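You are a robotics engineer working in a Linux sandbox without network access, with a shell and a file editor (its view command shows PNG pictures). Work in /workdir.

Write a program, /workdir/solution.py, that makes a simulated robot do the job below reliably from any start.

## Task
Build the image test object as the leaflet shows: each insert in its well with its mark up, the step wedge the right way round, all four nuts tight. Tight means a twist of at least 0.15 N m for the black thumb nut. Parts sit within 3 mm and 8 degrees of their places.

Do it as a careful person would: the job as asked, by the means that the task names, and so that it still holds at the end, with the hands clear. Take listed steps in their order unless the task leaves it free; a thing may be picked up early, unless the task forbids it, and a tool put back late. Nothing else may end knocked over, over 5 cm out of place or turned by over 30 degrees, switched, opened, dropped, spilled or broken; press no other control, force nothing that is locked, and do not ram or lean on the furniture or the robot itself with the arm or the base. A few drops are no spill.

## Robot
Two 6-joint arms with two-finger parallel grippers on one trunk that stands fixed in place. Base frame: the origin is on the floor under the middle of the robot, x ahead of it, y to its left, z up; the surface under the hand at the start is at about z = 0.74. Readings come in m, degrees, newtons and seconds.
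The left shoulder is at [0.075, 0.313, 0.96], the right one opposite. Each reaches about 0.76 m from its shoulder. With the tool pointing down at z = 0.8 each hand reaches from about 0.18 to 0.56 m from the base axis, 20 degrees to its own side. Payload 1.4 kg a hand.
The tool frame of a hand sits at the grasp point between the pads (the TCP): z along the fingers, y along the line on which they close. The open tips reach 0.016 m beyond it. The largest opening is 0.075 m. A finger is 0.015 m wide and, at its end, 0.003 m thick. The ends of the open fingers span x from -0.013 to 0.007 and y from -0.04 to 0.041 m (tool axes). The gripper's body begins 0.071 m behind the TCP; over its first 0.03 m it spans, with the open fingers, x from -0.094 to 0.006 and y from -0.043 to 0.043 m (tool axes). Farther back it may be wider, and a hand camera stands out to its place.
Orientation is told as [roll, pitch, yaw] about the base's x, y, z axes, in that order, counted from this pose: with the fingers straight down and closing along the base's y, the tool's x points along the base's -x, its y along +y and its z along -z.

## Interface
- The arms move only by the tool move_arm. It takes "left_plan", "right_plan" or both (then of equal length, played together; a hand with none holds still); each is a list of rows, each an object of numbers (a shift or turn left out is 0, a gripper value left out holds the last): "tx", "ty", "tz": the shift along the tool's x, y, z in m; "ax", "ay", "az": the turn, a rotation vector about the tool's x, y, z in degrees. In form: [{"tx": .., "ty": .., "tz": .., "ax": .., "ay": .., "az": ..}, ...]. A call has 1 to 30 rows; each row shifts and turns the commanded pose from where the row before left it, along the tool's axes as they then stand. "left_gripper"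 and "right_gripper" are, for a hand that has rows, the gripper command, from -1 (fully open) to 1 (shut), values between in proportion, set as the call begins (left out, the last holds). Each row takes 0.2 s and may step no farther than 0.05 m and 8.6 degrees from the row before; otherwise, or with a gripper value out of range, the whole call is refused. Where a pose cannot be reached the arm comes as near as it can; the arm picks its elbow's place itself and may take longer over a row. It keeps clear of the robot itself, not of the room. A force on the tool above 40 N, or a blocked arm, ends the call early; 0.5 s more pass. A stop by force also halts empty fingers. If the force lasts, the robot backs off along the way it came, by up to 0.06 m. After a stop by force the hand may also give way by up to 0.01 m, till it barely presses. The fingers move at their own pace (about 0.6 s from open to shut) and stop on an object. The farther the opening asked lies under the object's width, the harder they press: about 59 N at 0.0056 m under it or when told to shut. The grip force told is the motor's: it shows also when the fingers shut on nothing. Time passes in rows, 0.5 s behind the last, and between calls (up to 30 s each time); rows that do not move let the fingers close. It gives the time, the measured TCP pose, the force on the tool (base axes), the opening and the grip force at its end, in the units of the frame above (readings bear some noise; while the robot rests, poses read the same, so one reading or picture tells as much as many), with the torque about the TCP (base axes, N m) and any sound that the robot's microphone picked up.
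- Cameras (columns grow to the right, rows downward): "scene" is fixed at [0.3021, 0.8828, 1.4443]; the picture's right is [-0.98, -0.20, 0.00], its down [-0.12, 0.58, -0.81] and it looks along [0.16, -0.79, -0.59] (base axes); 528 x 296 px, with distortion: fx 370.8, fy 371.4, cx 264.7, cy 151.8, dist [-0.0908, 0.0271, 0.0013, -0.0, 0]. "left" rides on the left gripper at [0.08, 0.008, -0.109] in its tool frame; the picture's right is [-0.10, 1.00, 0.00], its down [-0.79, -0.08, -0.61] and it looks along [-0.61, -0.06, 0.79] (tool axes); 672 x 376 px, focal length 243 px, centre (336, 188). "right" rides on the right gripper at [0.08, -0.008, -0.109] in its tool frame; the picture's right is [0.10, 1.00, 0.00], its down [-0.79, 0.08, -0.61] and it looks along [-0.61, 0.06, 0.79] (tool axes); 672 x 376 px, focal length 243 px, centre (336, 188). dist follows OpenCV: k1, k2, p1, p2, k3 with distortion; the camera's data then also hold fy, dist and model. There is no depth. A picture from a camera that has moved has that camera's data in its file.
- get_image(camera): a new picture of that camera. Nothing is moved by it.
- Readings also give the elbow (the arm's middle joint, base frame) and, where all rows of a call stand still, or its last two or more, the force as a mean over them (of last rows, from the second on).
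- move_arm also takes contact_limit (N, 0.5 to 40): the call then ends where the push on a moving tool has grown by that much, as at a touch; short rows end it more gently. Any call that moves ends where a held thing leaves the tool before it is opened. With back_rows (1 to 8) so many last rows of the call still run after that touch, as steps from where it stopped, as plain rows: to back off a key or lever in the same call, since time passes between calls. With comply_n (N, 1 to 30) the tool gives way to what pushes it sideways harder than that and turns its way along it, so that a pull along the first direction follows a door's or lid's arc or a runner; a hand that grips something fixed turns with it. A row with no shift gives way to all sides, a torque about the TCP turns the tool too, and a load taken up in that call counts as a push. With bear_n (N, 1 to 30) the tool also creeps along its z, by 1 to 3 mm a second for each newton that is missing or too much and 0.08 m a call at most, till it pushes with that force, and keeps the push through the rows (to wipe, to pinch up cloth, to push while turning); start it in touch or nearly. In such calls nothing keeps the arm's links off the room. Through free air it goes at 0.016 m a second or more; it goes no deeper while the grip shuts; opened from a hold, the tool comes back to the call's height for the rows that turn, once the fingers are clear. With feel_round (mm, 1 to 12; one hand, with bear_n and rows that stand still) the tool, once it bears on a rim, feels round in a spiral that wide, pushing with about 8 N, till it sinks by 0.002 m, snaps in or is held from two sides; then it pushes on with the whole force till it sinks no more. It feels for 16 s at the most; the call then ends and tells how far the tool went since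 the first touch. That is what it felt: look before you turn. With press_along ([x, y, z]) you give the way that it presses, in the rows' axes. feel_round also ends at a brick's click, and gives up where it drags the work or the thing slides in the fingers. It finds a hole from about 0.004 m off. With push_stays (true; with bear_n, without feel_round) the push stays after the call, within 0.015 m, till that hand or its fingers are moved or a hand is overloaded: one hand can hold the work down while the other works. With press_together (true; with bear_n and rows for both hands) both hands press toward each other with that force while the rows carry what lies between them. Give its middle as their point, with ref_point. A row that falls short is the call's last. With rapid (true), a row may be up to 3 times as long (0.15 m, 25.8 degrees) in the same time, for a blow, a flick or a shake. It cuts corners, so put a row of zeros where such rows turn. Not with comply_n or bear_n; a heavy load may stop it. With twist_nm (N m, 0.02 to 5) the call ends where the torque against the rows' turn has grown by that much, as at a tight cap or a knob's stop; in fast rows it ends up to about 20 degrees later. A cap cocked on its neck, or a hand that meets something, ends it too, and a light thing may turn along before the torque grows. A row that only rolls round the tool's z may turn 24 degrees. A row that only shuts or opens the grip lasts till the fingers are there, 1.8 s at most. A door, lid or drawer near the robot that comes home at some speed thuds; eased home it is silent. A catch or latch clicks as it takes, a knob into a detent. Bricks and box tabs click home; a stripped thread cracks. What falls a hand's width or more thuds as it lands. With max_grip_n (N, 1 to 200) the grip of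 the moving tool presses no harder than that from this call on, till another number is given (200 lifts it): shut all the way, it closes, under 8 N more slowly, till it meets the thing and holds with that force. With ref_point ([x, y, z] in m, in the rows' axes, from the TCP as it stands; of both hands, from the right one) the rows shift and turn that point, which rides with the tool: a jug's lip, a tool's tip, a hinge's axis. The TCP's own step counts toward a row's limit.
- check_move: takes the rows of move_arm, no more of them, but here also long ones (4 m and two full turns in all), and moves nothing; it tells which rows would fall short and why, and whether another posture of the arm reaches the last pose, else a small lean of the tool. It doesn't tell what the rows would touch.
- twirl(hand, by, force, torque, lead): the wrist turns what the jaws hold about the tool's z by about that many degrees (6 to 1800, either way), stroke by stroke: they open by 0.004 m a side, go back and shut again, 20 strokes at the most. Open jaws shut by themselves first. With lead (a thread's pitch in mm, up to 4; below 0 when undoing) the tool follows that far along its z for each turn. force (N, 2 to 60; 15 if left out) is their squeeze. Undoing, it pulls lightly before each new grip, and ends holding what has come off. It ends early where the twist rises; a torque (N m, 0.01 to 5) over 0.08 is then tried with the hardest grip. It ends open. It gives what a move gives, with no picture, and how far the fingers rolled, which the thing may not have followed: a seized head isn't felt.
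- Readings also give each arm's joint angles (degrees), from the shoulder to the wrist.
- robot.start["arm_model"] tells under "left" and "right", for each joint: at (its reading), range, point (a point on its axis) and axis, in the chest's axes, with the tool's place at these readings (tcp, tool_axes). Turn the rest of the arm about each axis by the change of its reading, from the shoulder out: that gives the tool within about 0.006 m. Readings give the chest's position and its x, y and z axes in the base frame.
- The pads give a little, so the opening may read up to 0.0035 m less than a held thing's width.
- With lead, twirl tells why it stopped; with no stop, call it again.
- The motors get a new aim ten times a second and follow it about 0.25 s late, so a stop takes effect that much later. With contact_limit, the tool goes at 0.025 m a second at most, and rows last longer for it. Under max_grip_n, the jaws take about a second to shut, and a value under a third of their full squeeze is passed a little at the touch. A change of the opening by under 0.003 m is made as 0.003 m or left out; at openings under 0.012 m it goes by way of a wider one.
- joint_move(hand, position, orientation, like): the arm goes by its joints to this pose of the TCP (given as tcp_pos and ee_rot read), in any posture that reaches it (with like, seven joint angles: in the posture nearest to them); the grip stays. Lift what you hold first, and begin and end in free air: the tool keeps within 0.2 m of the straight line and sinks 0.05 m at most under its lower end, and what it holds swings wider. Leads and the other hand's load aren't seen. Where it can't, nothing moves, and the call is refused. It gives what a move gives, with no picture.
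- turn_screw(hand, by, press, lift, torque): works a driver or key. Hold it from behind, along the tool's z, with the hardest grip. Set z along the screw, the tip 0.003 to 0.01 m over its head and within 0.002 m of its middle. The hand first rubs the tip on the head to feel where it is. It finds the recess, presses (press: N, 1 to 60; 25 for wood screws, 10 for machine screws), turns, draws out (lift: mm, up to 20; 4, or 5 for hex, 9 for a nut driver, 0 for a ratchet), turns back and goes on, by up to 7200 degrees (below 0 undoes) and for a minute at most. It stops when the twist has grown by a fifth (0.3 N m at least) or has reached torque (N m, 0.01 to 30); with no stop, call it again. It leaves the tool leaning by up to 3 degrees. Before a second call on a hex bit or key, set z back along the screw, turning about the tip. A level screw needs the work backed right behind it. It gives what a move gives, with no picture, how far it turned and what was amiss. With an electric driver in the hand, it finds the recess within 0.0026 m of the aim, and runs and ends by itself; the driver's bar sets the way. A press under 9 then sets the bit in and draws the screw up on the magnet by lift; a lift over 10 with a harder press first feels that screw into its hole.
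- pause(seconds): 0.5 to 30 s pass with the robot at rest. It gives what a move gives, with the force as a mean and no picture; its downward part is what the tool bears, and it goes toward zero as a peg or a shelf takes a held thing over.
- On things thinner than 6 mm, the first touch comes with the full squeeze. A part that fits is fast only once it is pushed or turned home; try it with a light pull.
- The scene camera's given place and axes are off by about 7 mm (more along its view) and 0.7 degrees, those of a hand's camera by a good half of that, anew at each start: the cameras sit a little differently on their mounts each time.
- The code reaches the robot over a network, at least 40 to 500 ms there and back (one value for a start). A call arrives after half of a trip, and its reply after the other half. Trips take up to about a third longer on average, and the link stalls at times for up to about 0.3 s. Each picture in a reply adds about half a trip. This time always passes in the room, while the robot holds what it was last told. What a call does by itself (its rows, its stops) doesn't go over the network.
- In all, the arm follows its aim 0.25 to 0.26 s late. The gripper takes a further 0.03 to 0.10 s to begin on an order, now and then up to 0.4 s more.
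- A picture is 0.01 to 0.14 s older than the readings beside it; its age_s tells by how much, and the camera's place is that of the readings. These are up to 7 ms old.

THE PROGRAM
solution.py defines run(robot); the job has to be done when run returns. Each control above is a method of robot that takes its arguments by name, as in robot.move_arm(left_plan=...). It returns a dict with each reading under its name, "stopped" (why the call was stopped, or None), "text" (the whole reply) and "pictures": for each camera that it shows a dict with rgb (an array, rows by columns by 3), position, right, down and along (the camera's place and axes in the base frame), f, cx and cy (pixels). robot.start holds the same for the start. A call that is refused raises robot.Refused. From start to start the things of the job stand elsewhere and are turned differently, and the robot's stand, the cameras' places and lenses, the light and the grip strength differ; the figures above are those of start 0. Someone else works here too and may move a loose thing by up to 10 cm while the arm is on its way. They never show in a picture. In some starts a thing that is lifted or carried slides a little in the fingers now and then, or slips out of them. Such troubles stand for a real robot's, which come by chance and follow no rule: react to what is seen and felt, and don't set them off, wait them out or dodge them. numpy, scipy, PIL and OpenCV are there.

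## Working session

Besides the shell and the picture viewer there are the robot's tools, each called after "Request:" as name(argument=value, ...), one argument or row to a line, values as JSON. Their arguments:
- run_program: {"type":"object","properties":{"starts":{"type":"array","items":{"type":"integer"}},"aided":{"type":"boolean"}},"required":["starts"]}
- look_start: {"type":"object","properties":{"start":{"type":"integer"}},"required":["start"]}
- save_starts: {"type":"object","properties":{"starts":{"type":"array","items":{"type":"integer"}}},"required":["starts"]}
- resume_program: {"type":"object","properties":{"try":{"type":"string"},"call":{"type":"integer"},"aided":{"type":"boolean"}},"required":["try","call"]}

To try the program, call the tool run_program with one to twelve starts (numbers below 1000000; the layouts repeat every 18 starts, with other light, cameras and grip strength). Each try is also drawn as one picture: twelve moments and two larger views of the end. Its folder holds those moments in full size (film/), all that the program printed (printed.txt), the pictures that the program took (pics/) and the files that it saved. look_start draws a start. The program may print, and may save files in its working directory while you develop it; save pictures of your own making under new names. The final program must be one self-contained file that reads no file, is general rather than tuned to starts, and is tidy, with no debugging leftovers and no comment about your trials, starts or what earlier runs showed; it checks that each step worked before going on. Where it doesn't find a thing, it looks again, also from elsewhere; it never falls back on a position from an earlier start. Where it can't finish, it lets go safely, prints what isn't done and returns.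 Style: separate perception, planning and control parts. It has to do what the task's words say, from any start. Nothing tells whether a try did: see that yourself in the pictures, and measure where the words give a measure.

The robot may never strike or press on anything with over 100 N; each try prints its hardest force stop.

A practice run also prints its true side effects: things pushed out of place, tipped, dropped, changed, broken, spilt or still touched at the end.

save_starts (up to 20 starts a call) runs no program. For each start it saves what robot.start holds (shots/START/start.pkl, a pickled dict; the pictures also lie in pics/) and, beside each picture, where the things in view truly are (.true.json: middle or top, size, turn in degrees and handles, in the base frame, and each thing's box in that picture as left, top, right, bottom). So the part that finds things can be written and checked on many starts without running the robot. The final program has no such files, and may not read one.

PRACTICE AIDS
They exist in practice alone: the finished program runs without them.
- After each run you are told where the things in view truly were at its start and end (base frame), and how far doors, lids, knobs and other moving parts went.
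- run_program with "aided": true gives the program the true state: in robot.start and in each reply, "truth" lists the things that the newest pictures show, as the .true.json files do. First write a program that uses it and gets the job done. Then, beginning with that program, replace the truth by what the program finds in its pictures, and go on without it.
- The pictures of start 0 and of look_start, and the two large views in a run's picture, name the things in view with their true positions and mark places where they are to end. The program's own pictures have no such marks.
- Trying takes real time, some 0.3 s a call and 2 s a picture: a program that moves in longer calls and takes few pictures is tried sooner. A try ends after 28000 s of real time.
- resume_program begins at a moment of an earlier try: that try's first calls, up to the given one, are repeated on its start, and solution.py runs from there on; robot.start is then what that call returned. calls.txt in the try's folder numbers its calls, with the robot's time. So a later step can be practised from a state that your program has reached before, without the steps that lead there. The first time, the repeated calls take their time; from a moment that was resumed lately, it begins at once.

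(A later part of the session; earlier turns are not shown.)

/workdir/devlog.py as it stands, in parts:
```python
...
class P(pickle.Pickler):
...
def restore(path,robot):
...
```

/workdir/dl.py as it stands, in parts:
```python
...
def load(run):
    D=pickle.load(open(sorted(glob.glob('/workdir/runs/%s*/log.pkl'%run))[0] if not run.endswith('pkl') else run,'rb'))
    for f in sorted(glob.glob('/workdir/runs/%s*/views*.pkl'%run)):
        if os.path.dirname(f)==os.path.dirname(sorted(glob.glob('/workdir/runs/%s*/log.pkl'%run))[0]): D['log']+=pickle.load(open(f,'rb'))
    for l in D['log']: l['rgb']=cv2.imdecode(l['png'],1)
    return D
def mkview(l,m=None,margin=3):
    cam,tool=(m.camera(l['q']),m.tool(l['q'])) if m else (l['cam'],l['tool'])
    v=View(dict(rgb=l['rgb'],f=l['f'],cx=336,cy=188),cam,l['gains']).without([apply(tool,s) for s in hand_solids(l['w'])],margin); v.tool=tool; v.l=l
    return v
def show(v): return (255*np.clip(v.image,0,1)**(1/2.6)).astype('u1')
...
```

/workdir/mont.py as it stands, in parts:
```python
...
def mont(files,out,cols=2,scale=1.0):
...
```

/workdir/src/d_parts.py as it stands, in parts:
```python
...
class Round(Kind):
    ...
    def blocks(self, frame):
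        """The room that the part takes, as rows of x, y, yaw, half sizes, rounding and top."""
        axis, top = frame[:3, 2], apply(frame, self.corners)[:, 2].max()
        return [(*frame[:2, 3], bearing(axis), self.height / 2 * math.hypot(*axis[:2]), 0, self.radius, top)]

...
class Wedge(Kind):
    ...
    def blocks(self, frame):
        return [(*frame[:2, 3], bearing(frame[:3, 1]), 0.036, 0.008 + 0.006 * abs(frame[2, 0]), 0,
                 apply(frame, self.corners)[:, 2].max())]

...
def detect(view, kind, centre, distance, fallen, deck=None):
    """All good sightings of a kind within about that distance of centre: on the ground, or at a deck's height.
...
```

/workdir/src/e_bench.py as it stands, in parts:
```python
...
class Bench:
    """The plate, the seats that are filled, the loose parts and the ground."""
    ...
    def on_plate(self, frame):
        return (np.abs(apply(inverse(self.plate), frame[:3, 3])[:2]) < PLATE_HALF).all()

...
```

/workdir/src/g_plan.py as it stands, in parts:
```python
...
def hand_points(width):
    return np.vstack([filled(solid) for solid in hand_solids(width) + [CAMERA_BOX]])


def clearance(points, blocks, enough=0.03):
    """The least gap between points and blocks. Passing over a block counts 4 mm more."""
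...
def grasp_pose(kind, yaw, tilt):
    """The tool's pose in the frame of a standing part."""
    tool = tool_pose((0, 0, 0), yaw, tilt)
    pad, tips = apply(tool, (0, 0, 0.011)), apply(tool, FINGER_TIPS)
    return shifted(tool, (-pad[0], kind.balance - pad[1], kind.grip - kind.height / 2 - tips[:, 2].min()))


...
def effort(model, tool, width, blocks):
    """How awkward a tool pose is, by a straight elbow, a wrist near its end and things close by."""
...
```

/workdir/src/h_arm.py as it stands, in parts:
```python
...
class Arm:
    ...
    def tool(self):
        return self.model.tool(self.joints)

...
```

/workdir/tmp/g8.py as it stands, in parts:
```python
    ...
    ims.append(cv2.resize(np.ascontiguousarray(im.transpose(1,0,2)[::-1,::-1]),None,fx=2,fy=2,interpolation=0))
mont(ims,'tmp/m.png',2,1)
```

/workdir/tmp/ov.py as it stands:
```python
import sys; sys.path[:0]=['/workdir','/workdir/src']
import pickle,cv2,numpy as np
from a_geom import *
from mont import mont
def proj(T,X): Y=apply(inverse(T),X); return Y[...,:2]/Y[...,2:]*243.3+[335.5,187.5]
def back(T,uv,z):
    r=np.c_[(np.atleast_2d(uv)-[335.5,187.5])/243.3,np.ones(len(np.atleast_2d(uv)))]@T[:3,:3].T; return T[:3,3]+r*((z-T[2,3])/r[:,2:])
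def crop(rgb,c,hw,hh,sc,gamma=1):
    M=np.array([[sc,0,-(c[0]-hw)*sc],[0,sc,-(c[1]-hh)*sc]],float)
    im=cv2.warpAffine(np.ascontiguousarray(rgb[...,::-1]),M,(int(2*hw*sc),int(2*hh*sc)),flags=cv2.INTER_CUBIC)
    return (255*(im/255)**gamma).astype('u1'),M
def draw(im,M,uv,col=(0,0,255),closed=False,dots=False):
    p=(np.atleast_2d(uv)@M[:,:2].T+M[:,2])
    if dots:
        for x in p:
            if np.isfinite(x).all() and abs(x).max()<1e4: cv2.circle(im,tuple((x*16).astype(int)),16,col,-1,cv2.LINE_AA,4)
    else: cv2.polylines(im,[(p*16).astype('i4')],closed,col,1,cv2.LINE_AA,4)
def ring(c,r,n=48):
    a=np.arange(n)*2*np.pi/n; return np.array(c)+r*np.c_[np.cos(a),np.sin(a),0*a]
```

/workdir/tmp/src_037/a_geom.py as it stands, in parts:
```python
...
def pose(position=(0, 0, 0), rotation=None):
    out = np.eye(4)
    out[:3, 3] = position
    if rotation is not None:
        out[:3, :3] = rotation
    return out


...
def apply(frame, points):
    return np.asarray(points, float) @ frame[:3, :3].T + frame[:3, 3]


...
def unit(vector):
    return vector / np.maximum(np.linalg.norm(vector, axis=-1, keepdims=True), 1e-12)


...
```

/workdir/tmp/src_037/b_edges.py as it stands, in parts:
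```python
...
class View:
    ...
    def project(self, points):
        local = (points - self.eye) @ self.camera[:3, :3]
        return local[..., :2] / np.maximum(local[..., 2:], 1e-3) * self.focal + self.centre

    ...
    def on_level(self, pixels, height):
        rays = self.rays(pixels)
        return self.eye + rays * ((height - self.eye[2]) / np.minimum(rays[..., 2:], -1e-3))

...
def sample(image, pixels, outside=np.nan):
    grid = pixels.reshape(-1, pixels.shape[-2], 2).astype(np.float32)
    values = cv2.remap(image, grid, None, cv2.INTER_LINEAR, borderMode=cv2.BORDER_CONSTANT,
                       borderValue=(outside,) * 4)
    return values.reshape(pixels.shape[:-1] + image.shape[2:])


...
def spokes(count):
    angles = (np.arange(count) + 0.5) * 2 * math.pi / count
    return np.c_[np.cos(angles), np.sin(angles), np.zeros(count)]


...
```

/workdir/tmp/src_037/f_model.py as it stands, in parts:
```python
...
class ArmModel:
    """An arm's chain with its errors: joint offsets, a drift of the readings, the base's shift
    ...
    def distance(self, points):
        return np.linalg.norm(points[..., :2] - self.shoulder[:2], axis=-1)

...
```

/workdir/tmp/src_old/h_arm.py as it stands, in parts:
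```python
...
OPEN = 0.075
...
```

Request:
run_program(
  starts=[0,1,2,3,4,16],
  aided=true,
)

```text
start 0: the program ran to its end; ended at 1532 s after 728 calls; force stops 0; side effects: none; picture: runs/038_start0/film.png
truly, at the start (base frame, m): pink insert plate middle [0.534, 0.039, 0.766], turned 111.0 degrees; blue fibre insert middle [0.545, 0.29, 0.758], turned -90.0 degrees; yellow speck insert middle [0.649, 0.356, 0.758], turned -90.0 degrees; green mass insert middle [0.597, 0.224, 0.758], turned -90.0 degrees; green mass insert middle [0.649, 0.29, 0.758], turned -90.0 degrees; blue fibre insert middle [0.597, 0.356, 0.758], turned -90.0 degrees; yellow speck insert middle [0.545, 0.224, 0.758], turned -90.0 degrees; yellow speck insert middle [0.597, 0.29, 0.758], turned -90.0 degrees; green mass insert middle [0.545, 0.356, 0.758], turned -90.0 degrees; blue fibre insert middle [0.649, 0.224, 0.758], turned -90.0 degrees; step wedge middle [0.441, 0.254, 0.758], turned 0.0 degrees; clear cover plate middle [0.545, -0.176, 0.753], turned 0.0 degrees; red contrast plug middle [0.282, -0.231, 0.751], turned 0.0 degrees; white spacer middle [0.493, 0.356, 0.753], turned -90.0 degrees; white spacer middle [0.493, 0.29, 0.753], turned -90.0 degrees; white spacer middle [0.493, 0.224, 0.753], turned -90.0 degrees
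truly, at the end (base frame, m): pink insert plate middle [0.342, 0.003, 0.766], turned 102.0 degrees; blue fibre insert middle [0.316, -0.058, 0.764], turned 101.0 degrees; yellow speck insert middle [0.39, -0.041, 0.764], turned -113.0 degrees; green mass insert middle [0.3, 0.016, 0.764], turned -168.0 degrees; green mass insert middle [0.382, -0.004, 0.764], turned -168.0 degrees; blue fibre insert middle [0.374, 0.033, 0.764], turned -78.0 degrees; yellow speck insert middle [0.308, -0.021, 0.764], turned 174.0 degrees; yellow speck insert middle [0.337, 0.024, 0.764], turned -42.0 degrees; green mass insert middle [0.353, -0.05, 0.764], turned 121.0 degrees; blue fibre insert middle [0.345, -0.013, 0.764], turned -81.0 degrees; step wedge middle [0.329, 0.06, 0.764], turned 102.0 degrees; clear cover plate middle [0.341, 0.004, 0.788], turned 102.0 degrees; red contrast plug middle [0.341, 0.003, 0.795], turned -108.0 degrees; white spacer middle [0.377, 0.099, 0.77], turned -132.0 degrees; white spacer middle [0.271, 0.076, 0.77], turned -149.0 degrees; white spacer middle [0.413, -0.07, 0.77], turned -130.0 degrees

start 1: the program ran to its end; ended at 3604 s after 1603 calls; force stops 0; side effects: none; picture: runs/038_start1/film.png
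truly, at the start (base frame, m): pink insert plate middle [0.485, 0.086, 0.766], turned -144.0 degrees; blue fibre insert middle [0.545, 0.34, 0.758], turned -90.0 degrees; yellow speck insert middle [0.649, 0.406, 0.758], turned -90.0 degrees; green mass insert middle [0.597, 0.274, 0.758], turned -90.0 degrees; green mass insert middle [0.649, 0.34, 0.758], turned -90.0 degrees; blue fibre insert middle [0.597, 0.406, 0.758], turned -90.0 degrees; yellow speck insert middle [0.545, 0.274, 0.758], turned -90.0 degrees; yellow speck insert middle [0.597, 0.34, 0.758], turned -90.0 degrees; green mass insert middle [0.545, 0.406, 0.758], turned -90.0 degrees; blue fibre insert middle [0.649, 0.274, 0.758], turned -90.0 degrees; step wedge middle [0.441, 0.304, 0.758], turned 0.0 degrees; clear cover plate middle [0.54, -0.125, 0.753], turned -2.0 degrees; red contrast plug middle [0.243, -0.199, 0.751], turned -148.0 degrees; white spacer middle [0.493, 0.406, 0.753], turned -90.0 degrees; white spacer middle [0.493, 0.34, 0.753], turned -90.0 degrees; white spacer middle [0.493, 0.274, 0.753], turned -90.0 degrees
truly, at the end (base frame, m): pink insert plate middle [0.309, -0.001, 0.766], turned -87.0 degrees; blue fibre insert middle [0.344, 0.056, 0.764], turned -77.0 degrees; yellow speck insert middle [0.268, 0.052, 0.764], turned -158.0 degrees; green mass insert middle [0.347, -0.021, 0.764], turned 180.0 degrees; green mass insert middle [0.27, 0.013, 0.764], turned -162.0 degrees; blue fibre insert middle [0.272, -0.024, 0.764], turned 92.0 degrees; yellow speck insert middle [0.345, 0.017, 0.764], turned 138.0 degrees; yellow speck insert middle [0.31, -0.022, 0.764], turned 115.0 degrees; green mass insert middle [0.306, 0.053, 0.764], turned 98.0 degrees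; blue fibre insert middle [0.308, 0.016, 0.764], turned -94.0 degrees; step wedge middle [0.311, -0.06, 0.764], turned -87.0 degrees; clear cover plate middle [0.309, -0.001, 0.788], turned 93.0 degrees; red contrast plug middle [0.184, -0.21, 0.751], turned -13.0 degrees; white spacer middle [0.259, -0.089, 0.77], turned 179.0 degrees; white spacer middle [0.367, -0.084, 0.77], turned 148.0 degrees; white spacer middle [0.25, 0.083, 0.77], turned -161.0 degrees
FAILED Setback('the red plug could not be put in')

start 2: the program ran to its end; ended at 1657 s after 750 calls; force stops 0; side effects: none; picture: runs/038_start2/film.png
truly, at the start (base frame, m): pink insert plate middle [0.537, 0.061, 0.766], turned -179.0 degrees; blue fibre insert middle [0.545, 0.29, 0.758], turned -90.0 degrees; yellow speck insert middle [0.649, 0.356, 0.758], turned -90.0 degrees; green mass insert middle [0.597, 0.224, 0.758], turned -90.0 degrees; green mass insert middle [0.649, 0.29, 0.758], turned -90.0 degrees; blue fibre insert middle [0.597, 0.356, 0.758], turned -90.0 degrees; yellow speck insert middle [0.545, 0.224, 0.758], turned -90.0 degrees; yellow speck insert middle [0.597, 0.29, 0.758], turned -90.0 degrees; green mass insert middle [0.545, 0.356, 0.758], turned -90.0 degrees; blue fibre insert middle [0.649, 0.224, 0.758], turned -90.0 degrees; step wedge middle [0.441, 0.254, 0.758], turned 0.0 degrees; clear cover plate middle [0.529, -0.175, 0.753], turned 5.0 degrees; red contrast plug middle [0.436, -0.292, 0.755], turned -85.0 degrees; white spacer middle [0.493, 0.224, 0.753], turned -90.0 degrees; black thumb nut middle [0.643, -0.273, 0.751], turned -85.0 degrees; black thumb nut middle [0.591, -0.277, 0.751], turned -85.0 degrees
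truly, at the end (base frame, m): pink insert plate middle [0.311, 0.017, 0.766], turned 86.0 degrees; blue fibre insert middle [0.269, -0.033, 0.764], turned 89.0 degrees; yellow speck insert middle [0.345, -0.039, 0.764], turned -132.0 degrees; green mass insert middle [0.275, 0.042, 0.764], turned -166.0 degrees; green mass insert middle [0.348, -0.002, 0.764], turned 177.0 degrees; blue fibre insert middle [0.35, 0.037, 0.764], turned -93.0 degrees; yellow speck insert middle [0.272, 0.004, 0.764], turned 158.0 degrees; yellow speck insert middle [0.312, 0.039, 0.764], turned 156.0 degrees; green mass insert middle [0.308, -0.036, 0.764], turned -110.0 degrees; blue fibre insert middle [0.31, 0.001, 0.764], turned -94.0 degrees; step wedge middle [0.315, 0.076, 0.764], turned 86.0 degrees; clear cover plate middle [0.31, 0.018, 0.788], turned 86.0 degrees; red contrast plug middle [0.31, 0.019, 0.796], turned -121.0 degrees; white spacer middle [0.371, 0.099, 0.77], turned -130.0 degrees; white spacer middle [0.252, -0.064, 0.77], turned -148.0 degrees; black thumb nut middle [0.371, 0.099, 0.791], turned 5.0 degrees

start 3: the program ran to its end; ended at 1503 s after 752 calls; force stops 0; side effects: none; picture: runs/038_start3/film.png
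truly, at the start (base frame, m): pink insert plate middle [0.456, -0.005, 0.766], turned 179.0 degrees; blue fibre insert middle [0.545, 0.29, 0.758], turned -90.0 degrees; yellow speck insert middle [0.649, 0.356, 0.758], turned -90.0 degrees; green mass insert middle [0.597, 0.224, 0.758], turned -90.0 degrees; green mass insert middle [0.649, 0.29, 0.758], turned -90.0 degrees; blue fibre insert middle [0.597, 0.356, 0.758], turned -90.0 degrees; yellow speck insert middle [0.545, 0.224, 0.758], turned -90.0 degrees; yellow speck insert middle [0.597, 0.29, 0.758], turned -90.0 degrees; green mass insert middle [0.545, 0.356, 0.758], turned -90.0 degrees; blue fibre insert middle [0.649, 0.224, 0.758], turned -90.0 degrees; step wedge middle [0.441, 0.254, 0.758], turned 0.0 degrees; clear cover plate middle [0.545, -0.176, 0.753], turned 0.0 degrees; red contrast plug middle [0.253, -0.242, 0.751], turned 144.0 degrees; white spacer middle [0.493, 0.356, 0.753], turned -90.0 degrees; white spacer middle [0.493, 0.29, 0.753], turned -90.0 degrees; white spacer middle [0.493, 0.224, 0.753], turned -90.0 degrees
truly, at the end (base frame, m): pink insert plate middle [0.327, -0.1, 0.766], turned 82.0 degrees; blue fibre insert middle [0.282, -0.148, 0.764], turned 81.0 degrees; yellow speck insert middle [0.357, -0.159, 0.764], turned 154.0 degrees; green mass insert middle [0.293, -0.073, 0.764], turned 173.0 degrees; green mass insert middle [0.362, -0.121, 0.764], turned 172.0 degrees; blue fibre insert middle [0.368, -0.084, 0.764], turned -97.0 degrees; yellow speck insert middle [0.286, -0.11, 0.764], turned -133.0 degrees; yellow speck insert middle [0.33, -0.078, 0.764], turned 154.0 degrees; green mass insert middle [0.319, -0.154, 0.764], turned -133.0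 degrees; blue fibre insert middle [0.325, -0.115, 0.764], turned -99.0 degrees; step wedge middle [0.335, -0.041, 0.764], turned 82.0 degrees; clear cover plate middle [0.328, -0.101, 0.788], turned -98.0 degrees; red contrast plug middle [0.262, -0.234, 0.751], turned 144.0 degrees; white spacer middle [0.285, -0.008, 0.77], turned -169.0 degrees; white spacer middle [0.368, -0.192, 0.77], turned -152.0 degrees; white spacer middle [0.261, -0.178, 0.77], turned 165.0 degrees
FAILED Setback('the red plug could not be put in')

start 4: the program ran to its end; ended at 1777 s after 757 calls; force stops 1, the hardest at 50 N; side effects: ip nut is still touched; ip spacer does not stay where it was left; ip nut does not stay where it was left; picture: runs/038_start4/film.png
truly, at the start (base frame, m): pink insert plate middle [0.463, 0.134, 0.766], turned 98.0 degrees; blue fibre insert middle [0.545, 0.39, 0.758], turned -90.0 degrees; yellow speck insert middle [0.649, 0.456, 0.758], turned -90.0 degrees; green mass insert middle [0.597, 0.324, 0.758], turned -90.0 degrees; green mass insert middle [0.649, 0.39, 0.758], turned -90.0 degrees; blue fibre insert middle [0.597, 0.456, 0.758], turned -90.0 degrees; yellow speck insert middle [0.545, 0.324, 0.758], turned -90.0 degrees; yellow speck insert middle [0.597, 0.39, 0.758], turned -90.0 degrees; green mass insert middle [0.545, 0.456, 0.758], turned -90.0 degrees; blue fibre insert middle [0.649, 0.324, 0.758], turned -90.0 degrees; step wedge middle [0.441, 0.354, 0.758], turned 0.0 degrees; clear cover plate middle [0.556, -0.079, 0.753], turned -4.0 degrees; red contrast plug middle [0.35, -0.17, 0.751], turned -40.0 degrees; white spacer middle [0.493, 0.456, 0.753], turned -90.0 degrees; white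 spacer middle [0.493, 0.39, 0.753], turned -90.0 degrees; white spacer middle [0.493, 0.324, 0.753], turned -90.0 degrees
truly, at the end (base frame, m): pink insert plate middle [0.383, -0.4, 0.847], turned 53.0 degrees; blue fibre insert middle [0.344, -0.413, 0.897], turned -128.0 degrees; yellow speck insert middle [0.362, -0.462, 0.842], turned -159.0 degrees; green mass insert middle [0.385, -0.36, 0.863], turned 103.0 degrees; green mass insert middle [0.382, -0.435, 0.825], turned 110.0 degrees; blue fibre insert middle [0.403, -0.409, 0.808], turned -126.0 degrees; yellow speck insert middle [0.365, -0.386, 0.88], turned 92.0 degrees; yellow speck insert middle [0.394, -0.384, 0.835], turned 91.0 degrees; green mass insert middle [0.353, -0.438, 0.87], turned -150.0 degrees; blue fibre insert middle [0.374, -0.411, 0.852], turned -129.0 degrees; step wedge middle [0.414, -0.358, 0.818], turned 53.0 degrees; clear cover plate middle [0.401, -0.406, 0.858], turned -128.0 degrees; red contrast plug middle [0.359, -0.248, 0.751], turned -68.0 degrees; white spacer middle [0.445, -0.375, 0.77], turned -159.0 degrees; white spacer middle [0.42, -0.306, 0.85], turned 167.0 degrees; white spacer middle [0.352, -0.497, 0.849], turned 136.0 degrees
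FAILED Setback('the nut could not be put in')

start 16: the program ran to its end; ended at 1645 s after 795 calls; force stops 0; side effects: none; picture: runs/038_start16/film.png
truly, at the start (base frame, m): pink insert plate middle [0.508, 0.04, 0.766], turned -106.0 degrees; blue fibre insert middle [0.549, 0.284, 0.758], turned -89.0 degrees; yellow speck insert middle [0.652, 0.351, 0.758], turned -89.0 degrees; green mass insert middle [0.602, 0.218, 0.758], turned -89.0 degrees; green mass insert middle [0.653, 0.285, 0.758], turned -89.0 degrees; blue fibre insert middle [0.6, 0.35, 0.758], turned -89.0 degrees; yellow speck insert middle [0.55, 0.218, 0.758], turned -89.0 degrees; yellow speck insert middle [0.601, 0.284, 0.758], turned -89.0 degrees; green mass insert middle [0.548, 0.35, 0.758], turned -89.0 degrees; blue fibre insert middle [0.654, 0.219, 0.758], turned -89.0 degrees; step wedge middle [0.445, 0.246, 0.758], turned 1.0 degrees; clear cover plate middle [0.545, -0.176, 0.753], turned 0.0 degrees; red contrast plug middle [0.33, -0.315, 0.751], turned 53.0 degrees; white spacer middle [0.496, 0.349, 0.753], turned -89.0 degrees; white spacer middle [0.497, 0.283, 0.753], turned -89.0 degrees; white spacer middle [0.498, 0.217, 0.753], turned -89.0 degrees
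truly, at the end (base frame, m): pink insert plate middle [0.314, 0.002, 0.766], turned -79.0 degrees; blue fibre insert middle [0.341, 0.062, 0.764], turned -76.0 degrees; yellow speck insert middle [0.266, 0.047, 0.764], turned 138.0 degrees; green mass insert middle [0.355, -0.012, 0.764], turned -170.0 degrees; green mass insert middle [0.273, 0.01, 0.764], turned -168.0 degrees; blue fibre insert middle [0.281, -0.027, 0.764], turned 100.0 degrees; yellow speck insert middle [0.349, 0.025, 0.764], turned 0.0 degrees; yellow speck insert middle [0.318, -0.02, 0.764], turned 1.0 degrees; green mass insert middle [0.304, 0.055, 0.764], turned -149.0 degrees; blue fibre insert middle [0.311, 0.018, 0.764], turned -84.0 degrees; step wedge middle [0.325, -0.056, 0.764], turned -79.0 degrees; clear cover plate middle [0.315, 0.002, 0.788], turned -79.0 degrees; red contrast plug middle [0.314, 0.002, 0.795], turned 137.0 degrees; white spacer middle [0.278, -0.093, 0.77], turned -144.0 degrees; white spacer middle [0.384, -0.071, 0.77], turned -179.0 degrees; white spacer middle [0.244, 0.075, 0.77], turned 134.0 degrees
```

```bash
cd /workdir; ./lg 038_start4 "CHAOS|PRINT|STOPPED|SOUND|THREAD|TIGHT|grasp [1-9]" 130 | grep -v "torque grew" | awk '{k=$0; sub(/^[^]]*]/,"",k); if(k!=p)print; p=k}' | head -50
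```

```text
== /workdir/runs/038_start4/dev.txt
[2 2s] CHAOS plan {5, 12, 16, 18, 20} 3
[118 252s] CHAOS moved [-37.2 41.3 -0.9 0.4 0.4 9.9] ledge beside the slot
[181 376s] CHAOS drop yellow [49. 12.5 84.5]
[182 378s] PRINT Trying again: chaos drop.
[186 382s] grasp 180 yellow [47.8 21.6 75.4] ('L', 152, array([40. , 14.4]))
[195 407s] grasp 90 yellow [40.2 14.2 75.5] ('L', 90, array([35.2, 16.]))
[204 425s] grasp 90 yellow [35.2 16. 75.1] ('L', 62, array([40. , 17.6]))
[230 481s] grasp 126 yellow [64.3 45. 75.8] None
[230 481s] PRINT Trying again: no yellow can be reached.
[306 747s] PRINT Trying again: no yellow was found.
[436 1095s] CHAOS drop spacer [49.5 37.2 84.7]
[437 1096s] PRINT Trying again: chaos drop.
[501 1231s] CHAOS drop nut [41.4 -11.8 84.8]
[502 1233s] PRINT Trying again: chaos drop.
[522 1272s] THREADED True
[571 1382s] TIGHT strokes 11
[583 1406s] THREADED True
[640 1524s] TIGHT strokes 25
[648 1540s] CHAOS drop nut [50.6 -20.4 82.1]
[649 1542s] PRINT Trying again: chaos drop.
[665 1572s] THREADED True
[718 1682s] PRINT Trying again: the nut is not home in its seat.
[746 1747s] grasp 180 nut [26.3 -8.9 79.1] ('R', 152, array([36.8, -22.4]))
[752 1769s] STOPPED stopped in row 19 (right hand): the force on the tool passed its limit at 50 N (the readings are from after th
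[752 1769s] PRINT Trying again: stopped in row 19 (right hand): the force on the tool passed its limit at 50 N (the readings are f
[752 1769s] PRINT Trying again: there is no room to set the nut down.
```

```bash
cd /workdir && ./sl 038_start4 706 752 150 | grep -v "move trace"; ./r z1 038_start4 90,70,2 714 716 718 720 722 724 748 2>&1 | tail -1
```

```text
[708] close w22.4 24.6
[712] move rise<at_nut<run_down 4 miss [1. -0.8 -1.4 0.4 -0.5 1.] w40.6 z832.2
[713] plate inspect<tighten n189 q0.81 d[-1.1 -0.9 -0.4 -0.2 0.2 -0.4] err[-3.8 0.6 -0.7 -0.4 0.3 0.2]
[713] height None q0.73 c1.00 s1.00 true 
[716] plate inspect<tighten n280 q0.83 d[0.6 -0. 0.1 0.4 -0.2 -0.1] err[-3.1 0.6 -0.6 0. 0.1 0.]
[716] height None q0.73 c1.00 s1.00 true 
[718] plate inspect<tighten n221 q0.77 d[-0.7 0.2 -0.1 -0.3 0.3 0.3] err[-3.8 0.8 -0.7 -0.3 0.5 0.3]
[718] height None q0.84 c1.00 s1.00 true 
[718] PRINT Trying again: the nut is not home in its seat.
[721] plate inspect<recover n218 q0.76 d[0.6 -0.2 0.2 0.1 -0.1 -0.1] err[-3.2 0.6 -0.5 -0.2 0.4 0.2]
[721] height None q0.81 c1.00 s1.00 true 
[723] plate inspect<recover n277 q0.84 d[0.7 -0.5 -0. 0.2 -0.3 -0.2] err[-2.5 0.1 -0.5 -0. 0.1 -0.]
[723] height None q0.79 c1.00 s1.00 true 
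[725] plate inspect<recover n233 q0.81 d[-0.9 0.9 -0.1 -0.2 0.4 0.3] err[-3.4 1. -0.6 -0.3 0.4 0.3]
[725] height None q0.77 c1.00 s1.00 true 
[727] plate search<recover n258 q0.74 d[-0.3 -0.8 -0.1 0. -0.2 -0.2] err[-3.7 0.3 -0.7 -0.2 0.3 0.1]
[729] plate search<recover n300 q0.83 d[0.5 0.6 -0.1 0.3 -0.1 -0.] err[-3.2 0.8 -0.8 0. 0.1 0.]
[731] plate search<recover n270 q0.78 d[0.4 0.6 0.6 -0.2 0.1 0.1] err[-2.8 1.4 -0.2 -0.2 0.2 0.1]
[733] plate search<recover n276 q0.80 d[-0.1 -1.6 0.2 -0.1 0. -0.1] err[-2.9 -0.2 -0. -0.3 0.2 -0.]
[735] plate search<recover None None 
[737] plate search<recover None None 
[739] plate search<recover None None 
[741] plate search<recover None None 
[743] plate search<recover n266 q0.79 d[1.4 -3.2 -1.6 -0.4 -0.5 0.2] err[-1.5 -3.4 -1.6 -0.7 -0.2 0.2]
[746] plate search<recover n246 q0.70 d[-1.7 5.5 2.6 0.8 0.7 -0.4] err[-3.2 2.1 1. 0.1 0.5 -0.2]
[746] searched nut [(array([64.8, -19.7, 75.2]), 0, np.float64(16.0)), (array([26.3, -8.9, 79.1]), 180, np.float64(0.5))]
[746] grasp 180 nut [26.3 -8.9 79.1] ('R', 152, array([36.8, -22.4]))
[748] move travel<take 14 miss [-0.2 0.1 -0.4 0.2 -0.1 -0.] w41.6 z825.7
[749] confirm nut True d [-1.1 -1.6 0.1 -0. -0. 0.] err None
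[750] move slide<take 6 miss [0.2 -1.3 -0.4 -0.2 0.4 -0.1] w41.6 z802.8
[751] close w21.5 30.5
[752] STOPPED stopped in row 19 (right hand): the force on the tool passed its limit at 50 N (the readings are from after the stop); the commanded pos
[752] PRINT Trying again: stopped in row 19 (right hand): the force on the tool passed its limit at 50 N (the readings are from after the stop).
[752] PRINT Trying again: there is no room to set the nut down.
[752] PRINT Trying again: there is no room to set the nut down.
[752] PRINT Trying again: there is no room to set the nut down.
[752] PRINT Trying again: there is no room to set the nut down.
[752] PRINT Trying again: there is no room to set the nut down.
[752] PRINT Trying again: there is no room to set the nut down.
[752] PRINT Trying again: there is no room to set the nut down.
[752] PRINT Trying again: there is no room to set the nut down.
[752] PRINT Trying again: there is no room to set the nut down.
[752] PRINT Trying again: there is no room to set the nut down.
[752] PRINT Trying again: there is no room to set the nut down.
[752] PRINT Trying again: there is no room to set the nut down.
[752] PRINT Trying again: there is no room to set the nut down.
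[752] Traceback (most recent call last):
StopIteration
```

```bash
cd /workdir && ./sl 038_start4 648 665 150 | grep -v "move "; cat > tmp/g4.py <<'E'
from dl import *
# g4 half scale cols RUN:call,x,y,z ...
ims=[]; C={}; h,sc,cols=float(sys.argv[1]),float(sys.argv[2]),int(sys.argv[3])
for a in sys.argv[4:]:
    run,b=a.split(':'); cs,*p=b.split(','); p=np.array(p,float)/100
    D=C[run]=C.get(run) or load(run)
    for c in cs.split('+'):
        l=min(D['log'],key=lambda l:abs(l['call']-int(c))); v=mkview(l)
        im,M=crop(show(v),v.project(p),h,h,sc,.6); cv2.putText(im,run[9:]+':'+str(l['call']),(3,14),0,.5,(255,255,0)); ims.append(im)
mont(ims,'tmp/m.png',cols,1)
E
```

```text
[648] CHAOS drop nut [50.6 -20.4 82.1]
[649] close w0.0 0.0
[649] PRINT Trying again: chaos drop.
[654] plate search<recover None None 
[654] searched nut [(array([64.8, -19.8, 75.2]), 0, np.float64(13.8)), (array([51.6, -19.6, 75.]), 0, np.float64(0.4))]
[654] grasp 0 nut [51.6 -19.6 75.] ('R', 0, False)
[656] confirm nut True d [0.4 -1.9 0.6 0. 0. 0.] err None
[658] close w22.4 30.5
[660] held q0.59 c0.99 s0.53 d [-0.5 -0.2 0.4 -0. 0.9 0.]
[660] plate find_plate<approach n213 q0.74 d[-0.3 0. 0.1 -0.4 -0. 0.1] err[-2.5 0.5 -0.9 -0.6 0.1 -0.7]
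[662] CONTACT nut -2.1 off [-1. -0.2]
[665] THREADED True
```

```bash
cd /workdir && grep -h "CHAOS drop nut" -A12 runs/038*/dev.txt | grep "searched\|drop nut" | sed 's/array//g; s/np.float64//g; s/  */ /g' | cut -c1-170; ./r g4 30 4 6 038_start4:644,54.5,-19.7,75 038_start4:654+656,51.6,-19.6,75 038_start4:713+716+718,26.3,-8.9,79
```

```text
[378 766s] CHAOS drop nut [ 44.2 -11.9 84.7]
[386 778s] searched nut [(([ 64.3, -27. , 75.3]), 0, (2.2)), (([ 59.1, -27.1, 75.3]), 0, (2.2)), (([ 53.9, -27.1, 75.2]), 0, (2.1))]
[549 1133s] CHAOS drop nut [ 49.4 -10.6 85.3]
[554 1141s] searched nut [(([ 64.9, -26.1, 75.3]), 0, (2.9)), (([ 54.6, -14.9, 75.3]), 0, (0.7))]
[343 809s] CHAOS drop nut [36.2 1.1 84.6]
[351 828s] searched nut [(([ 63.9, -24.3, 75.1]), 0, (3.4)), (([ 58.8, -24.2, 75.2]), 0, (3.4)), (([ 54.1, -23.9, 75.2]), 0, (2.8)), (([40.6, 3.6, 74.7]), 180, (0.7))]
[494 1186s] CHAOS drop nut [53.6 -8.8 81.2]
[500 1194s] searched nut [(([ 64.7, -23.8, 75.2]), 0, (4.2)), (([ 57.3, -14.8, 75.2]), 0, (0.8))]
[388 767s] CHAOS drop nut [36. 0.9 84.2]
[396 785s] searched nut [(([ 58.5, -28.7, 75.2]), 0, (2.2)), (([ 63.7, -28.7, 75.2]), 0, (2.2)), (([ 53.4, -28.7, 75.2]), 0, (2.1)), (([43.6, 0.2, 74.7]), 0, (0.8))]
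[582 1210s] CHAOS drop nut [ 55.4 -10.3 81.4]
[588 1216s] searched nut [(([ 63.7, -28.7, 75.2]), 0, (2.2)), (([ 57.9, -16.3, 75.1]), 0, (0.8))]
[346 745s] CHAOS drop nut [41.2 -7.4 84.1]
[591 1303s] CHAOS drop nut [40.9 11.9 82.5]
[429 876s] CHAOS drop nut [ 52.3 -19.6 84.5]
[434 883s] searched nut [(([ 60. , -28. , 75.2]), 0, (2.8)), (([ 64.9, -28.2, 75.2]), 0, (2.1)), (([ 54.3, -25.9, 75.2]), 0, (0.8))]
[603 1268s] CHAOS drop nut [ 64.6 -28.2 85.4]
[608 1274s] searched nut [(([ 64.9, -28.2, 75.3]), 0, (0.7))]
[501 1231s] CHAOS drop nut [ 41.4 -11.8 84.8]
[511 1247s] searched nut [(([ 54.5, -18.9, 75.2]), 0, (16.5)), (([ 59.6, -19.3, 75.2]), 0, (15.3)), (([ 64.8, -19.8, 75.2]), 0, (12.9)), (([45.3, -4.8, 75.2]), 0, (0.9))]
[648 1540s] CHAOS drop nut [ 50.6 -20.4 82.1]
[654 1547s] searched nut [(([ 64.8, -19.8, 75.2]), 0, (13.8)), (([ 51.6, -19.6, 75. ]), 0, (0.4))]
```

View /workdir/tmp/m.png

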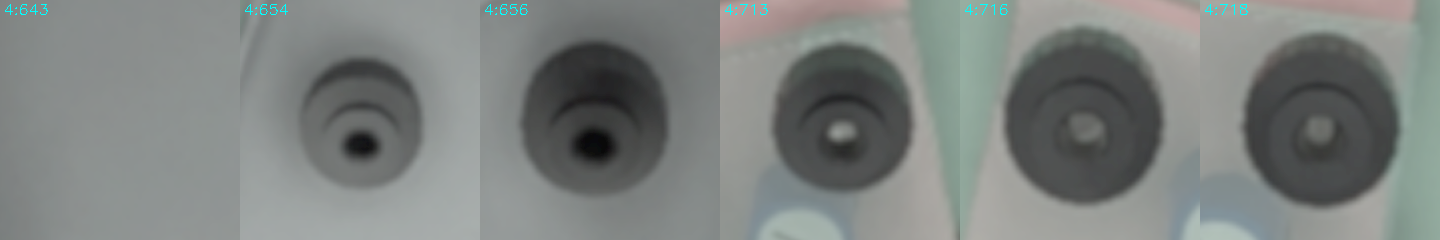

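```bash
cd /workdir && cat > tmp/g9.py <<'E'
from dl import *
import multiprocessing as mp
cv2.setNumThreads(1)
def test(v,frame):
    spots=np.vstack([r*spokes(8) for r in (0.001,0.0022)])
    a,b=(np.log(sample(v.image,v.project(apply(frame,spots+UP*z))[None],0).sum(2)+1e-3).mean() for z in (0.007,0.012))
    return b-a, math.degrees(math.acos(unit(v.eye-frame[:3,3])[2]))
def work(run):
    D=load(run); out=[]
    for l in D['log']:
        if l['call']<10 or l['held'] or not l['tag'].startswith(('take','look_at<s')) or l['plate'] is None: continue
        if l['tag'].startswith('take') and 14 not in l['filled']: continue
        v=mkview(l); b=Bench(); b.plate=l['plate']
        for s in detect(v,NUT,v.on_level(v.centre*(1,.6),TABLE),.2,False):
            if s.range<.38 and not b.on_plate(s.pose) and .17<s.pose[0,3]<.7: out.append((run,l['call'],*test(v,s.pose),s.range,s.quality,s.pose[:3,3]*100))
    return out
runs=[d.split('/')[3] for d in sorted(glob.glob('/workdir/runs/03[678]_*/log.pkl'))]
with mp.Pool(2) as p: R=sum(p.map(work,runs,1),[])
A=np.array([r[2:6] for r in R])
for lo,hi in ((0,10),(10,20),(20,30),(30,40),(40,50),(50,90)):
  for near in (1,0):
    m=(A[:,1]>=lo)&(A[:,1]<hi)&((A[:,2]<.22)==near)
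    if m.any(): print(lo,hi,near,m.sum(),np.percentile(A[m,0],[0,5,50,95]))
for r in R:
    if r[2]<-.1 and r[4]<.26: print(r[0],r[1],np.array(r[2:6]),r[6])
E
./r g9; for s in 1 3; do ./lg 038_start$s/ "CHAOS|PRINT|STOPPED|SOUND|grasp [1-9]" 130 2>/dev/null; done | head -1; cat > ev <<'E'
#!/bin/sh
# ev RUN_startN from [width]: events only
awk -F'[[ ]' -v a=${2:-0} '$2>=a' /workdir/runs/$1/dev.txt | grep -E "CHAOS|PRINT|STOPPED|SOUND|grasp [1-9][0-9]|THREADED F" | grep -v "torque grew\|chaos drop" | sed 's/  */ /g; s/\[ /[/g; s/ \]/]/g; s/ insert//; s/ [0-9]*s\]/]/; s/PRINT Trying again://; s/array//; s/ ,/,/g' | awk '{k=$0; sub(/^[^]]*]/,"",k); if(k!=p && k!=q)print; q=p; p=k}' | cut -c1-${3:-110}
E
chmod +x ev; ./ev 038_start3; ./ev 038_start1 | head -48
```

```text
0 10 1 8 [0.06 0.07 0.11 0.15]
10 20 1 17 [0.21 0.28 0.56 0.85]
10 20 0 3 [0.45 0.49 0.81 0.91]
20 30 1 92 [-0.85  0.59  1.24  2.33]
20 30 0 25 [0.72 0.78 1.39 1.86]
30 40 1 44 [-0.49  0.75  2.33  3.09]
30 40 0 60 [-2.38  1.36  2.12  3.09]
40 50 1 43 [2.16 2.34 2.84 3.33]
40 50 0 127 [-0.32  1.    1.99  2.99]
50 90 1 36 [1.46 1.67 2.33 2.9 ]
50 90 0 77 [1.04 1.28 1.76 2.52]
038_start1 351 [-2.38 34.61  0.22  0.71] [40.3   3.51 74.61]
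038_start1 355 [-0.49 30.27  0.17  0.77] [40.44  3.77 74.46]
038_start4 654 [-0.85 27.21  0.2   0.73] [ 51.56 -19.59  75.  ]
038_start4 656 [-0.2  28.32  0.16  0.77] [ 51.63 -19.72  74.92]
== /workdir/runs/038_start1/*/dev.txt
[2] CHAOS plan {3, 11, 17, 19, 20} 15
[111] CHAOS drop blue [59. 36.1 81.8]
[154]  the yellow is not where it was.
[229] SOUND ['heard: thud']
[229] CHAOS drop spacer [48.3 8.5 84.6]
[298] CHAOS moved [-50.9 43.7 0.7 -0.1 0.4 -16.2] step wedge
[429] CHAOS drop nut [52.3 -19.6 84.5]
[517] THREADED False
[603] CHAOS drop nut [64.6 -28.2 85.4]
[685] CHAOS drop red plug [25.4 -24.2 84.8]
[689]  a pose is out of reach.
[2] CHAOS plan {5, 12, 16, 18, 20} 3
[119] CHAOS moved [-34.6 43.5 -1.4 0. 0.3 4.3] ledge beside the slot
[176] CHAOS drop yellow [50.2 10. 82.9]
[279] CHAOS drop spacer [50.3 30. 84.9]
[343] CHAOS drop nut [36.2 1.1 84.6]
[351] grasp 180 nut [40.6 3.6 74.7] ('L', 152, ([38.4, 24.]))
[494] CHAOS drop nut [53.6 -8.8 81.2]
[520] THREADED False
[680] CHAOS drop red plug [24.7 -20.4 84.3]
[685]  no red plug can be reached.
[751]  no red plug was found.
```

```bash
cd /workdir && ./sl 038_start3 678 694 200; cat > tmp/g10.py <<'E'
from dl import *
import devlog
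D=load('038_start3')
for m in D['moves']:
    if m['call'] in (689,690,691,692): print(m['call'],m['n'],m['tag'],m['k'],m['d']['right_joint angles'],m['d']['right_tcp_pos'],[l for l in m['d']['text'].splitlines() if 'reach' in l])
job=devlog.restore(glob.glob('runs/038_start1/ck20.pkl')[0],None); m=[m for m in job.arms if m.side<0][0]; b=job.bench; b.parts=[]
for x in (.184,.2,.22):
  for tilt in (0,-10,-20,-30,-40):
    print(x,tilt,min(effort(m,pose((x,-.21,.751))@grasp_pose(PLUG,y,tilt),.024+.018,b.blocks()) for y in YAWS).__round__(1),end='; ')
E
./r g10; rm -f dev.txt
```

```text
[678] move rise<at_nut<pull_tight 4 miss [-0.1 0. -4. -0.1 0.2 -0.] w40.5 z832.3
[678] TIGHT strokes 47
[678] CHECKPOINT 20 call 678 cpu 91
[678] grasp 0 red plug [25.2 -24.2 75.1] ('R', 0, False)
[680] move travel<take 13 miss [-0.5 -0.1 -1.3 -0.3 0.2 -0.1] w40.5 z789.2
[681] confirm red plug True d [1.2 0.6 -0.7 -0. 0. -0.] err [0.6 0.4 -0.2]
[682] move slide<take 6 miss [0.2 0. -0.6 -0.2 0.3 -0.1] w40.5 z768.6
[683] close w22.5 26.6
[685] CHAOS drop red plug [25.4 -24.2 84.8]
[686] close w0.0 44.5
[686] PRINT Trying again: chaos drop.
[689] PRINT Trying again: a pose is out of reach.
[693] PRINT Trying again: a pose is out of reach.
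689 move_arm send<play<travel<look_at<search {'right_plan': 12, 'right_gripper': -1.0} [20.1, -12.1, 0.0, 146.6, 34.4, 91.3, -8.1] [0.2371, -0.246, 0.8451] ["right hand out of reach, approached as far as the arm can: row 8 (row 8: the arm would meet the robot's body; short by 0.001 m and 5.0 degrees)"]
690 move_arm send<play<release<free_hand<recover {'right_plan': 1} [20.1, -12.1, 0.0, 146.6, 34.4, 91.3, -8.1] [0.2372, -0.246, 0.8451] []
691 move_arm send<release<free_hand<recover<complete {'right_plan': 1, 'right_gripper': -1.0} [20.1, -12.1, 0.0, 146.6, 34.4, 91.3, -8.1] [0.2371, -0.246, 0.8451] []
692 joint_move anchor<travel<look_at<search<recover {'hand': 'right', 'position': [0.2371, -0.246, 0.8451], 'orientation': [-2.9, -10.8, 28.4], 'like': [20.1, -12.1, 0.0, 146.6, 34.4, 91.3, -8.1]} [20.2, -12.1, 0.0, 146.6, 34.4, 91.3, -8.2] [0.2371, -0.2459, 0.8452] []
0.184 0 inf; 0.184 -10 inf; 0.184 -20 inf; 0.184 -30 inf; 0.184 -40 inf; 0.2 0 inf; 0.2 -10 inf; 0.2 -20 inf; 0.2 -30 0.1; 0.2 -40 0.0; 0.22 0 inf; 0.22 -10 inf; 0.22 -20 1.6; 0.22 -30 0.0; 0.22 -40 0.0; 
```

```bash
cd /workdir && ./sl 038_start4 204 375 170 | grep -v "move \| plate " | sed 's/array//g; s/np.float64//g' | head -24; cat > tmp/g10.py <<'E'
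from dl import *
import devlog
job=devlog.restore(glob.glob('runs/038_start3/ck20.pkl')[0],None); m=[m for m in job.arms if m.side<0][0]
t=m.tool(np.array([20.1, -12.1, 146.6, 34.4, 91.3, -8.1])); P=apply(t,hand_points(OPEN)); d=m.distance(P); print(d.min(),P[d.argmin()],clearance(P,np.array([PLATFORM]),.1),m.shoulder)
out=[]
for f in sorted(glob.glob('runs/03[678]*/log.pkl')):
    D=pickle.load(open(f,'rb')); ms={h:ArmModel(D['start'],h) for h in('left','right')}; o=[]
    for r in D['fr']:
        m=ms[r['h']]
        for q in r['path'][1::3]:
            if q[2]>115: o.append((m.distance(apply(m.tool(q),hand_points(.04))).min(),q[2],r['t'].split('<')[1]))
    print(f[5:17],'%.3f %.0f %s'%min(o),end='; ')
E
./r g10; rm -f dev.txt
```

```text
[204] grasp 90 yellow [35.2 16. 75.1] ('L', 62, ([40. , 17.6]))
[206] confirm yellow True d [-1.6 0.2 0.3 -0. -0.1 -1.3] err [-2.7 2. -0.2]
[208] close w20.8 30.3
[213] grasp 0 yellow [40.1 17.6 75.6] ('L', 0, False)
[215] confirm yellow True d [-10.9 2. -1.8 0.2 0.1 -4.2] err [-0.9 1.8 0.]
[217] close w20.8 26.8
[219] held q0.90 c1.00 s0.59 d [0.3 0. 0.3 -0.1 0.7 0.2]
[221] CONTACT yellow -0.8 off [1. -1.6]
[222] SUNK False [2.8 -1.2 9.9]
[224] held q0.93 c1.00 s0.59 d [0.1 0. -0.1 -0.1 0.1 -0.2]
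[226] CONTACT yellow -10.7 off [-1.7 -0.]
[226] SUNK True [-1.7 -0. -0.7]
[230] height -0.6 yaw -0.0 q0.84 c0.99 s1.00 true [0.9 1.6 0. 1.]
[230] CHECKPOINT 6 call 230 cpu 73
[230] grasp 126 yellow [64.3 45. 75.8] None
[230] grasp 126 yellow [64.3 45. 75.8] None
[230] PRINT Trying again: no yellow can be reached.
[262] tour right 5 misfit 0.44 [-1. 0.1 -0.1 -0.2 -0.2 -1.6 -0.1 0.1 0.1 -0.4 0.2 -0.2 -0.7 0.1 0.6 -0.1 -1.1 0.2 -0.1 -0.4]
[274] searched yellow []
[306] searched yellow []
[306] PRINT Trying again: no yellow was found.
[339] searched yellow []
[353] searched yellow [(([65. , 45.4, 76.]), 0, (0.3))]
[353] grasp 0 yellow [65. 45.4 76.] ('L', 30, False)
0.06315644698741928 [ 0.1 -0.3  0.9] 0.030467339250415004 [ 0.1 -0.3  0.9]
036_start10/ 0.115 147 look_at; 036_start11/ 0.159 116 look_at; 036_start12/ 0.149 117 look_at; 036_start7/l 0.163 122 approach; 036_start8/l 0.141 120 look_at; 036_start9/l 0.154 117 look_at; 037_start13/ 0.146 124 approach; 037_start14/ 0.143 118 look_at; 037_start15/ 0.155 117 look_at; 037_start16/ 0.169 151 set_down; 037_start17/ 0.181 117 approach; 037_start9/l 0.145 155 set_down; 038_start0/l 0.126 134 look_at; 038_start1/l 0.120 132 look_at; 038_start16/ 0.137 133 free_hand; 038_start2/l 0.154 116 look_at; 038_start3/l 0.064 147 free_hand; 038_start4/l 0.110 141 look_at; 
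```

```bash
cd /workdir && for s in 0 2 16; do ./ev 038_start$s; done
```

```text
[2] CHAOS plan {5, 12, 16, 18, 20} 3
[106] CHAOS moved [-44.7 49.9 -0.4 0.4 0.7 10.1] ledge beside the slot
[153]  the yellow is not where it was.
[181] CHAOS drop yellow [48.1 13.4 83.3]
[186] grasp 90 yellow [44.4 15.8 74.9] ('L', 90, ([30.4, 33.6]))
[188] grasp 90 yellow [44.4 15.7 75.1] ('R', 130, ([36.8, -19.2]))
[208] grasp 90 yellow [36.9 -19.2 75.] ('R', 62, ([35.2, -14.4]))
[314] CHAOS drop spacer [47.9 29.3 84.7]
[378] CHAOS drop nut [44.2 -11.9 84.7]
[398]  the nut is not home in its seat.
[549] CHAOS drop nut [49.4 -10.6 85.3]
[695] CHAOS drop red plug [26.7 -21.8 83.8]
[700] grasp 90 red plug [24.8 -22.7 75.2] ('R', 62, ([36.8, -25.6]))
[2] CHAOS plan {2, 12, 16, 19, 20} 16
[84]  the blue is not where it was.
[95] CHAOS drop blue [46. 3.9 83.9]
[100] grasp 180 blue [45.5 1.3 75.4] ('L', 152, ([43.2, 14.4]))
[109] grasp 90 blue [43.4 14.3 75.4] ('L', 90, ([32., 19.2]))
[118] grasp 90 blue [32.1 19.2 75.] ('L', 62, ([38.4, 16.]))
[259] CHAOS drop spacer [48.1 27.1 84.9]
[339] CHAOS moved [-36.4 13. -0.3 -0.4 -0.7 -16.9] cover
[346] SOUND ['heard: thud']
[346] CHAOS drop nut [41.2 -7.4 84.1]
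[437] THREADED False
[591] CHAOS drop nut [40.9 11.9 82.5]
[691] CHAOS drop red plug [35.3 -4.1 85.1]
[710]  the red plug is not where it was.
[2] CHAOS plan {5, 12, 16, 18, 20} 3
[132] CHAOS moved [-40.3 47.2 0.2 0.1 -0.2 5.6] ledge beside the slot
[189] CHAOS drop yellow [50.4 8.7 83.3]
[289]  the spacer is not where it was.
[315] CHAOS drop spacer [44.9 28.7 84.6]
[377]  the nut is not where it was.
[388] CHAOS drop nut [36. 0.9 84.2]
[479] THREADED False
[503]  the nut did not go in.
[571]  the nut is not where it was.
[582] CHAOS drop nut [55.4 -10.3 81.4]
[608] THREADED False
[737]  the nut is not tight yet.
[761]  the red plug is not where it was.
[772] CHAOS drop red plug [34.6 -31.1 84.1]
```

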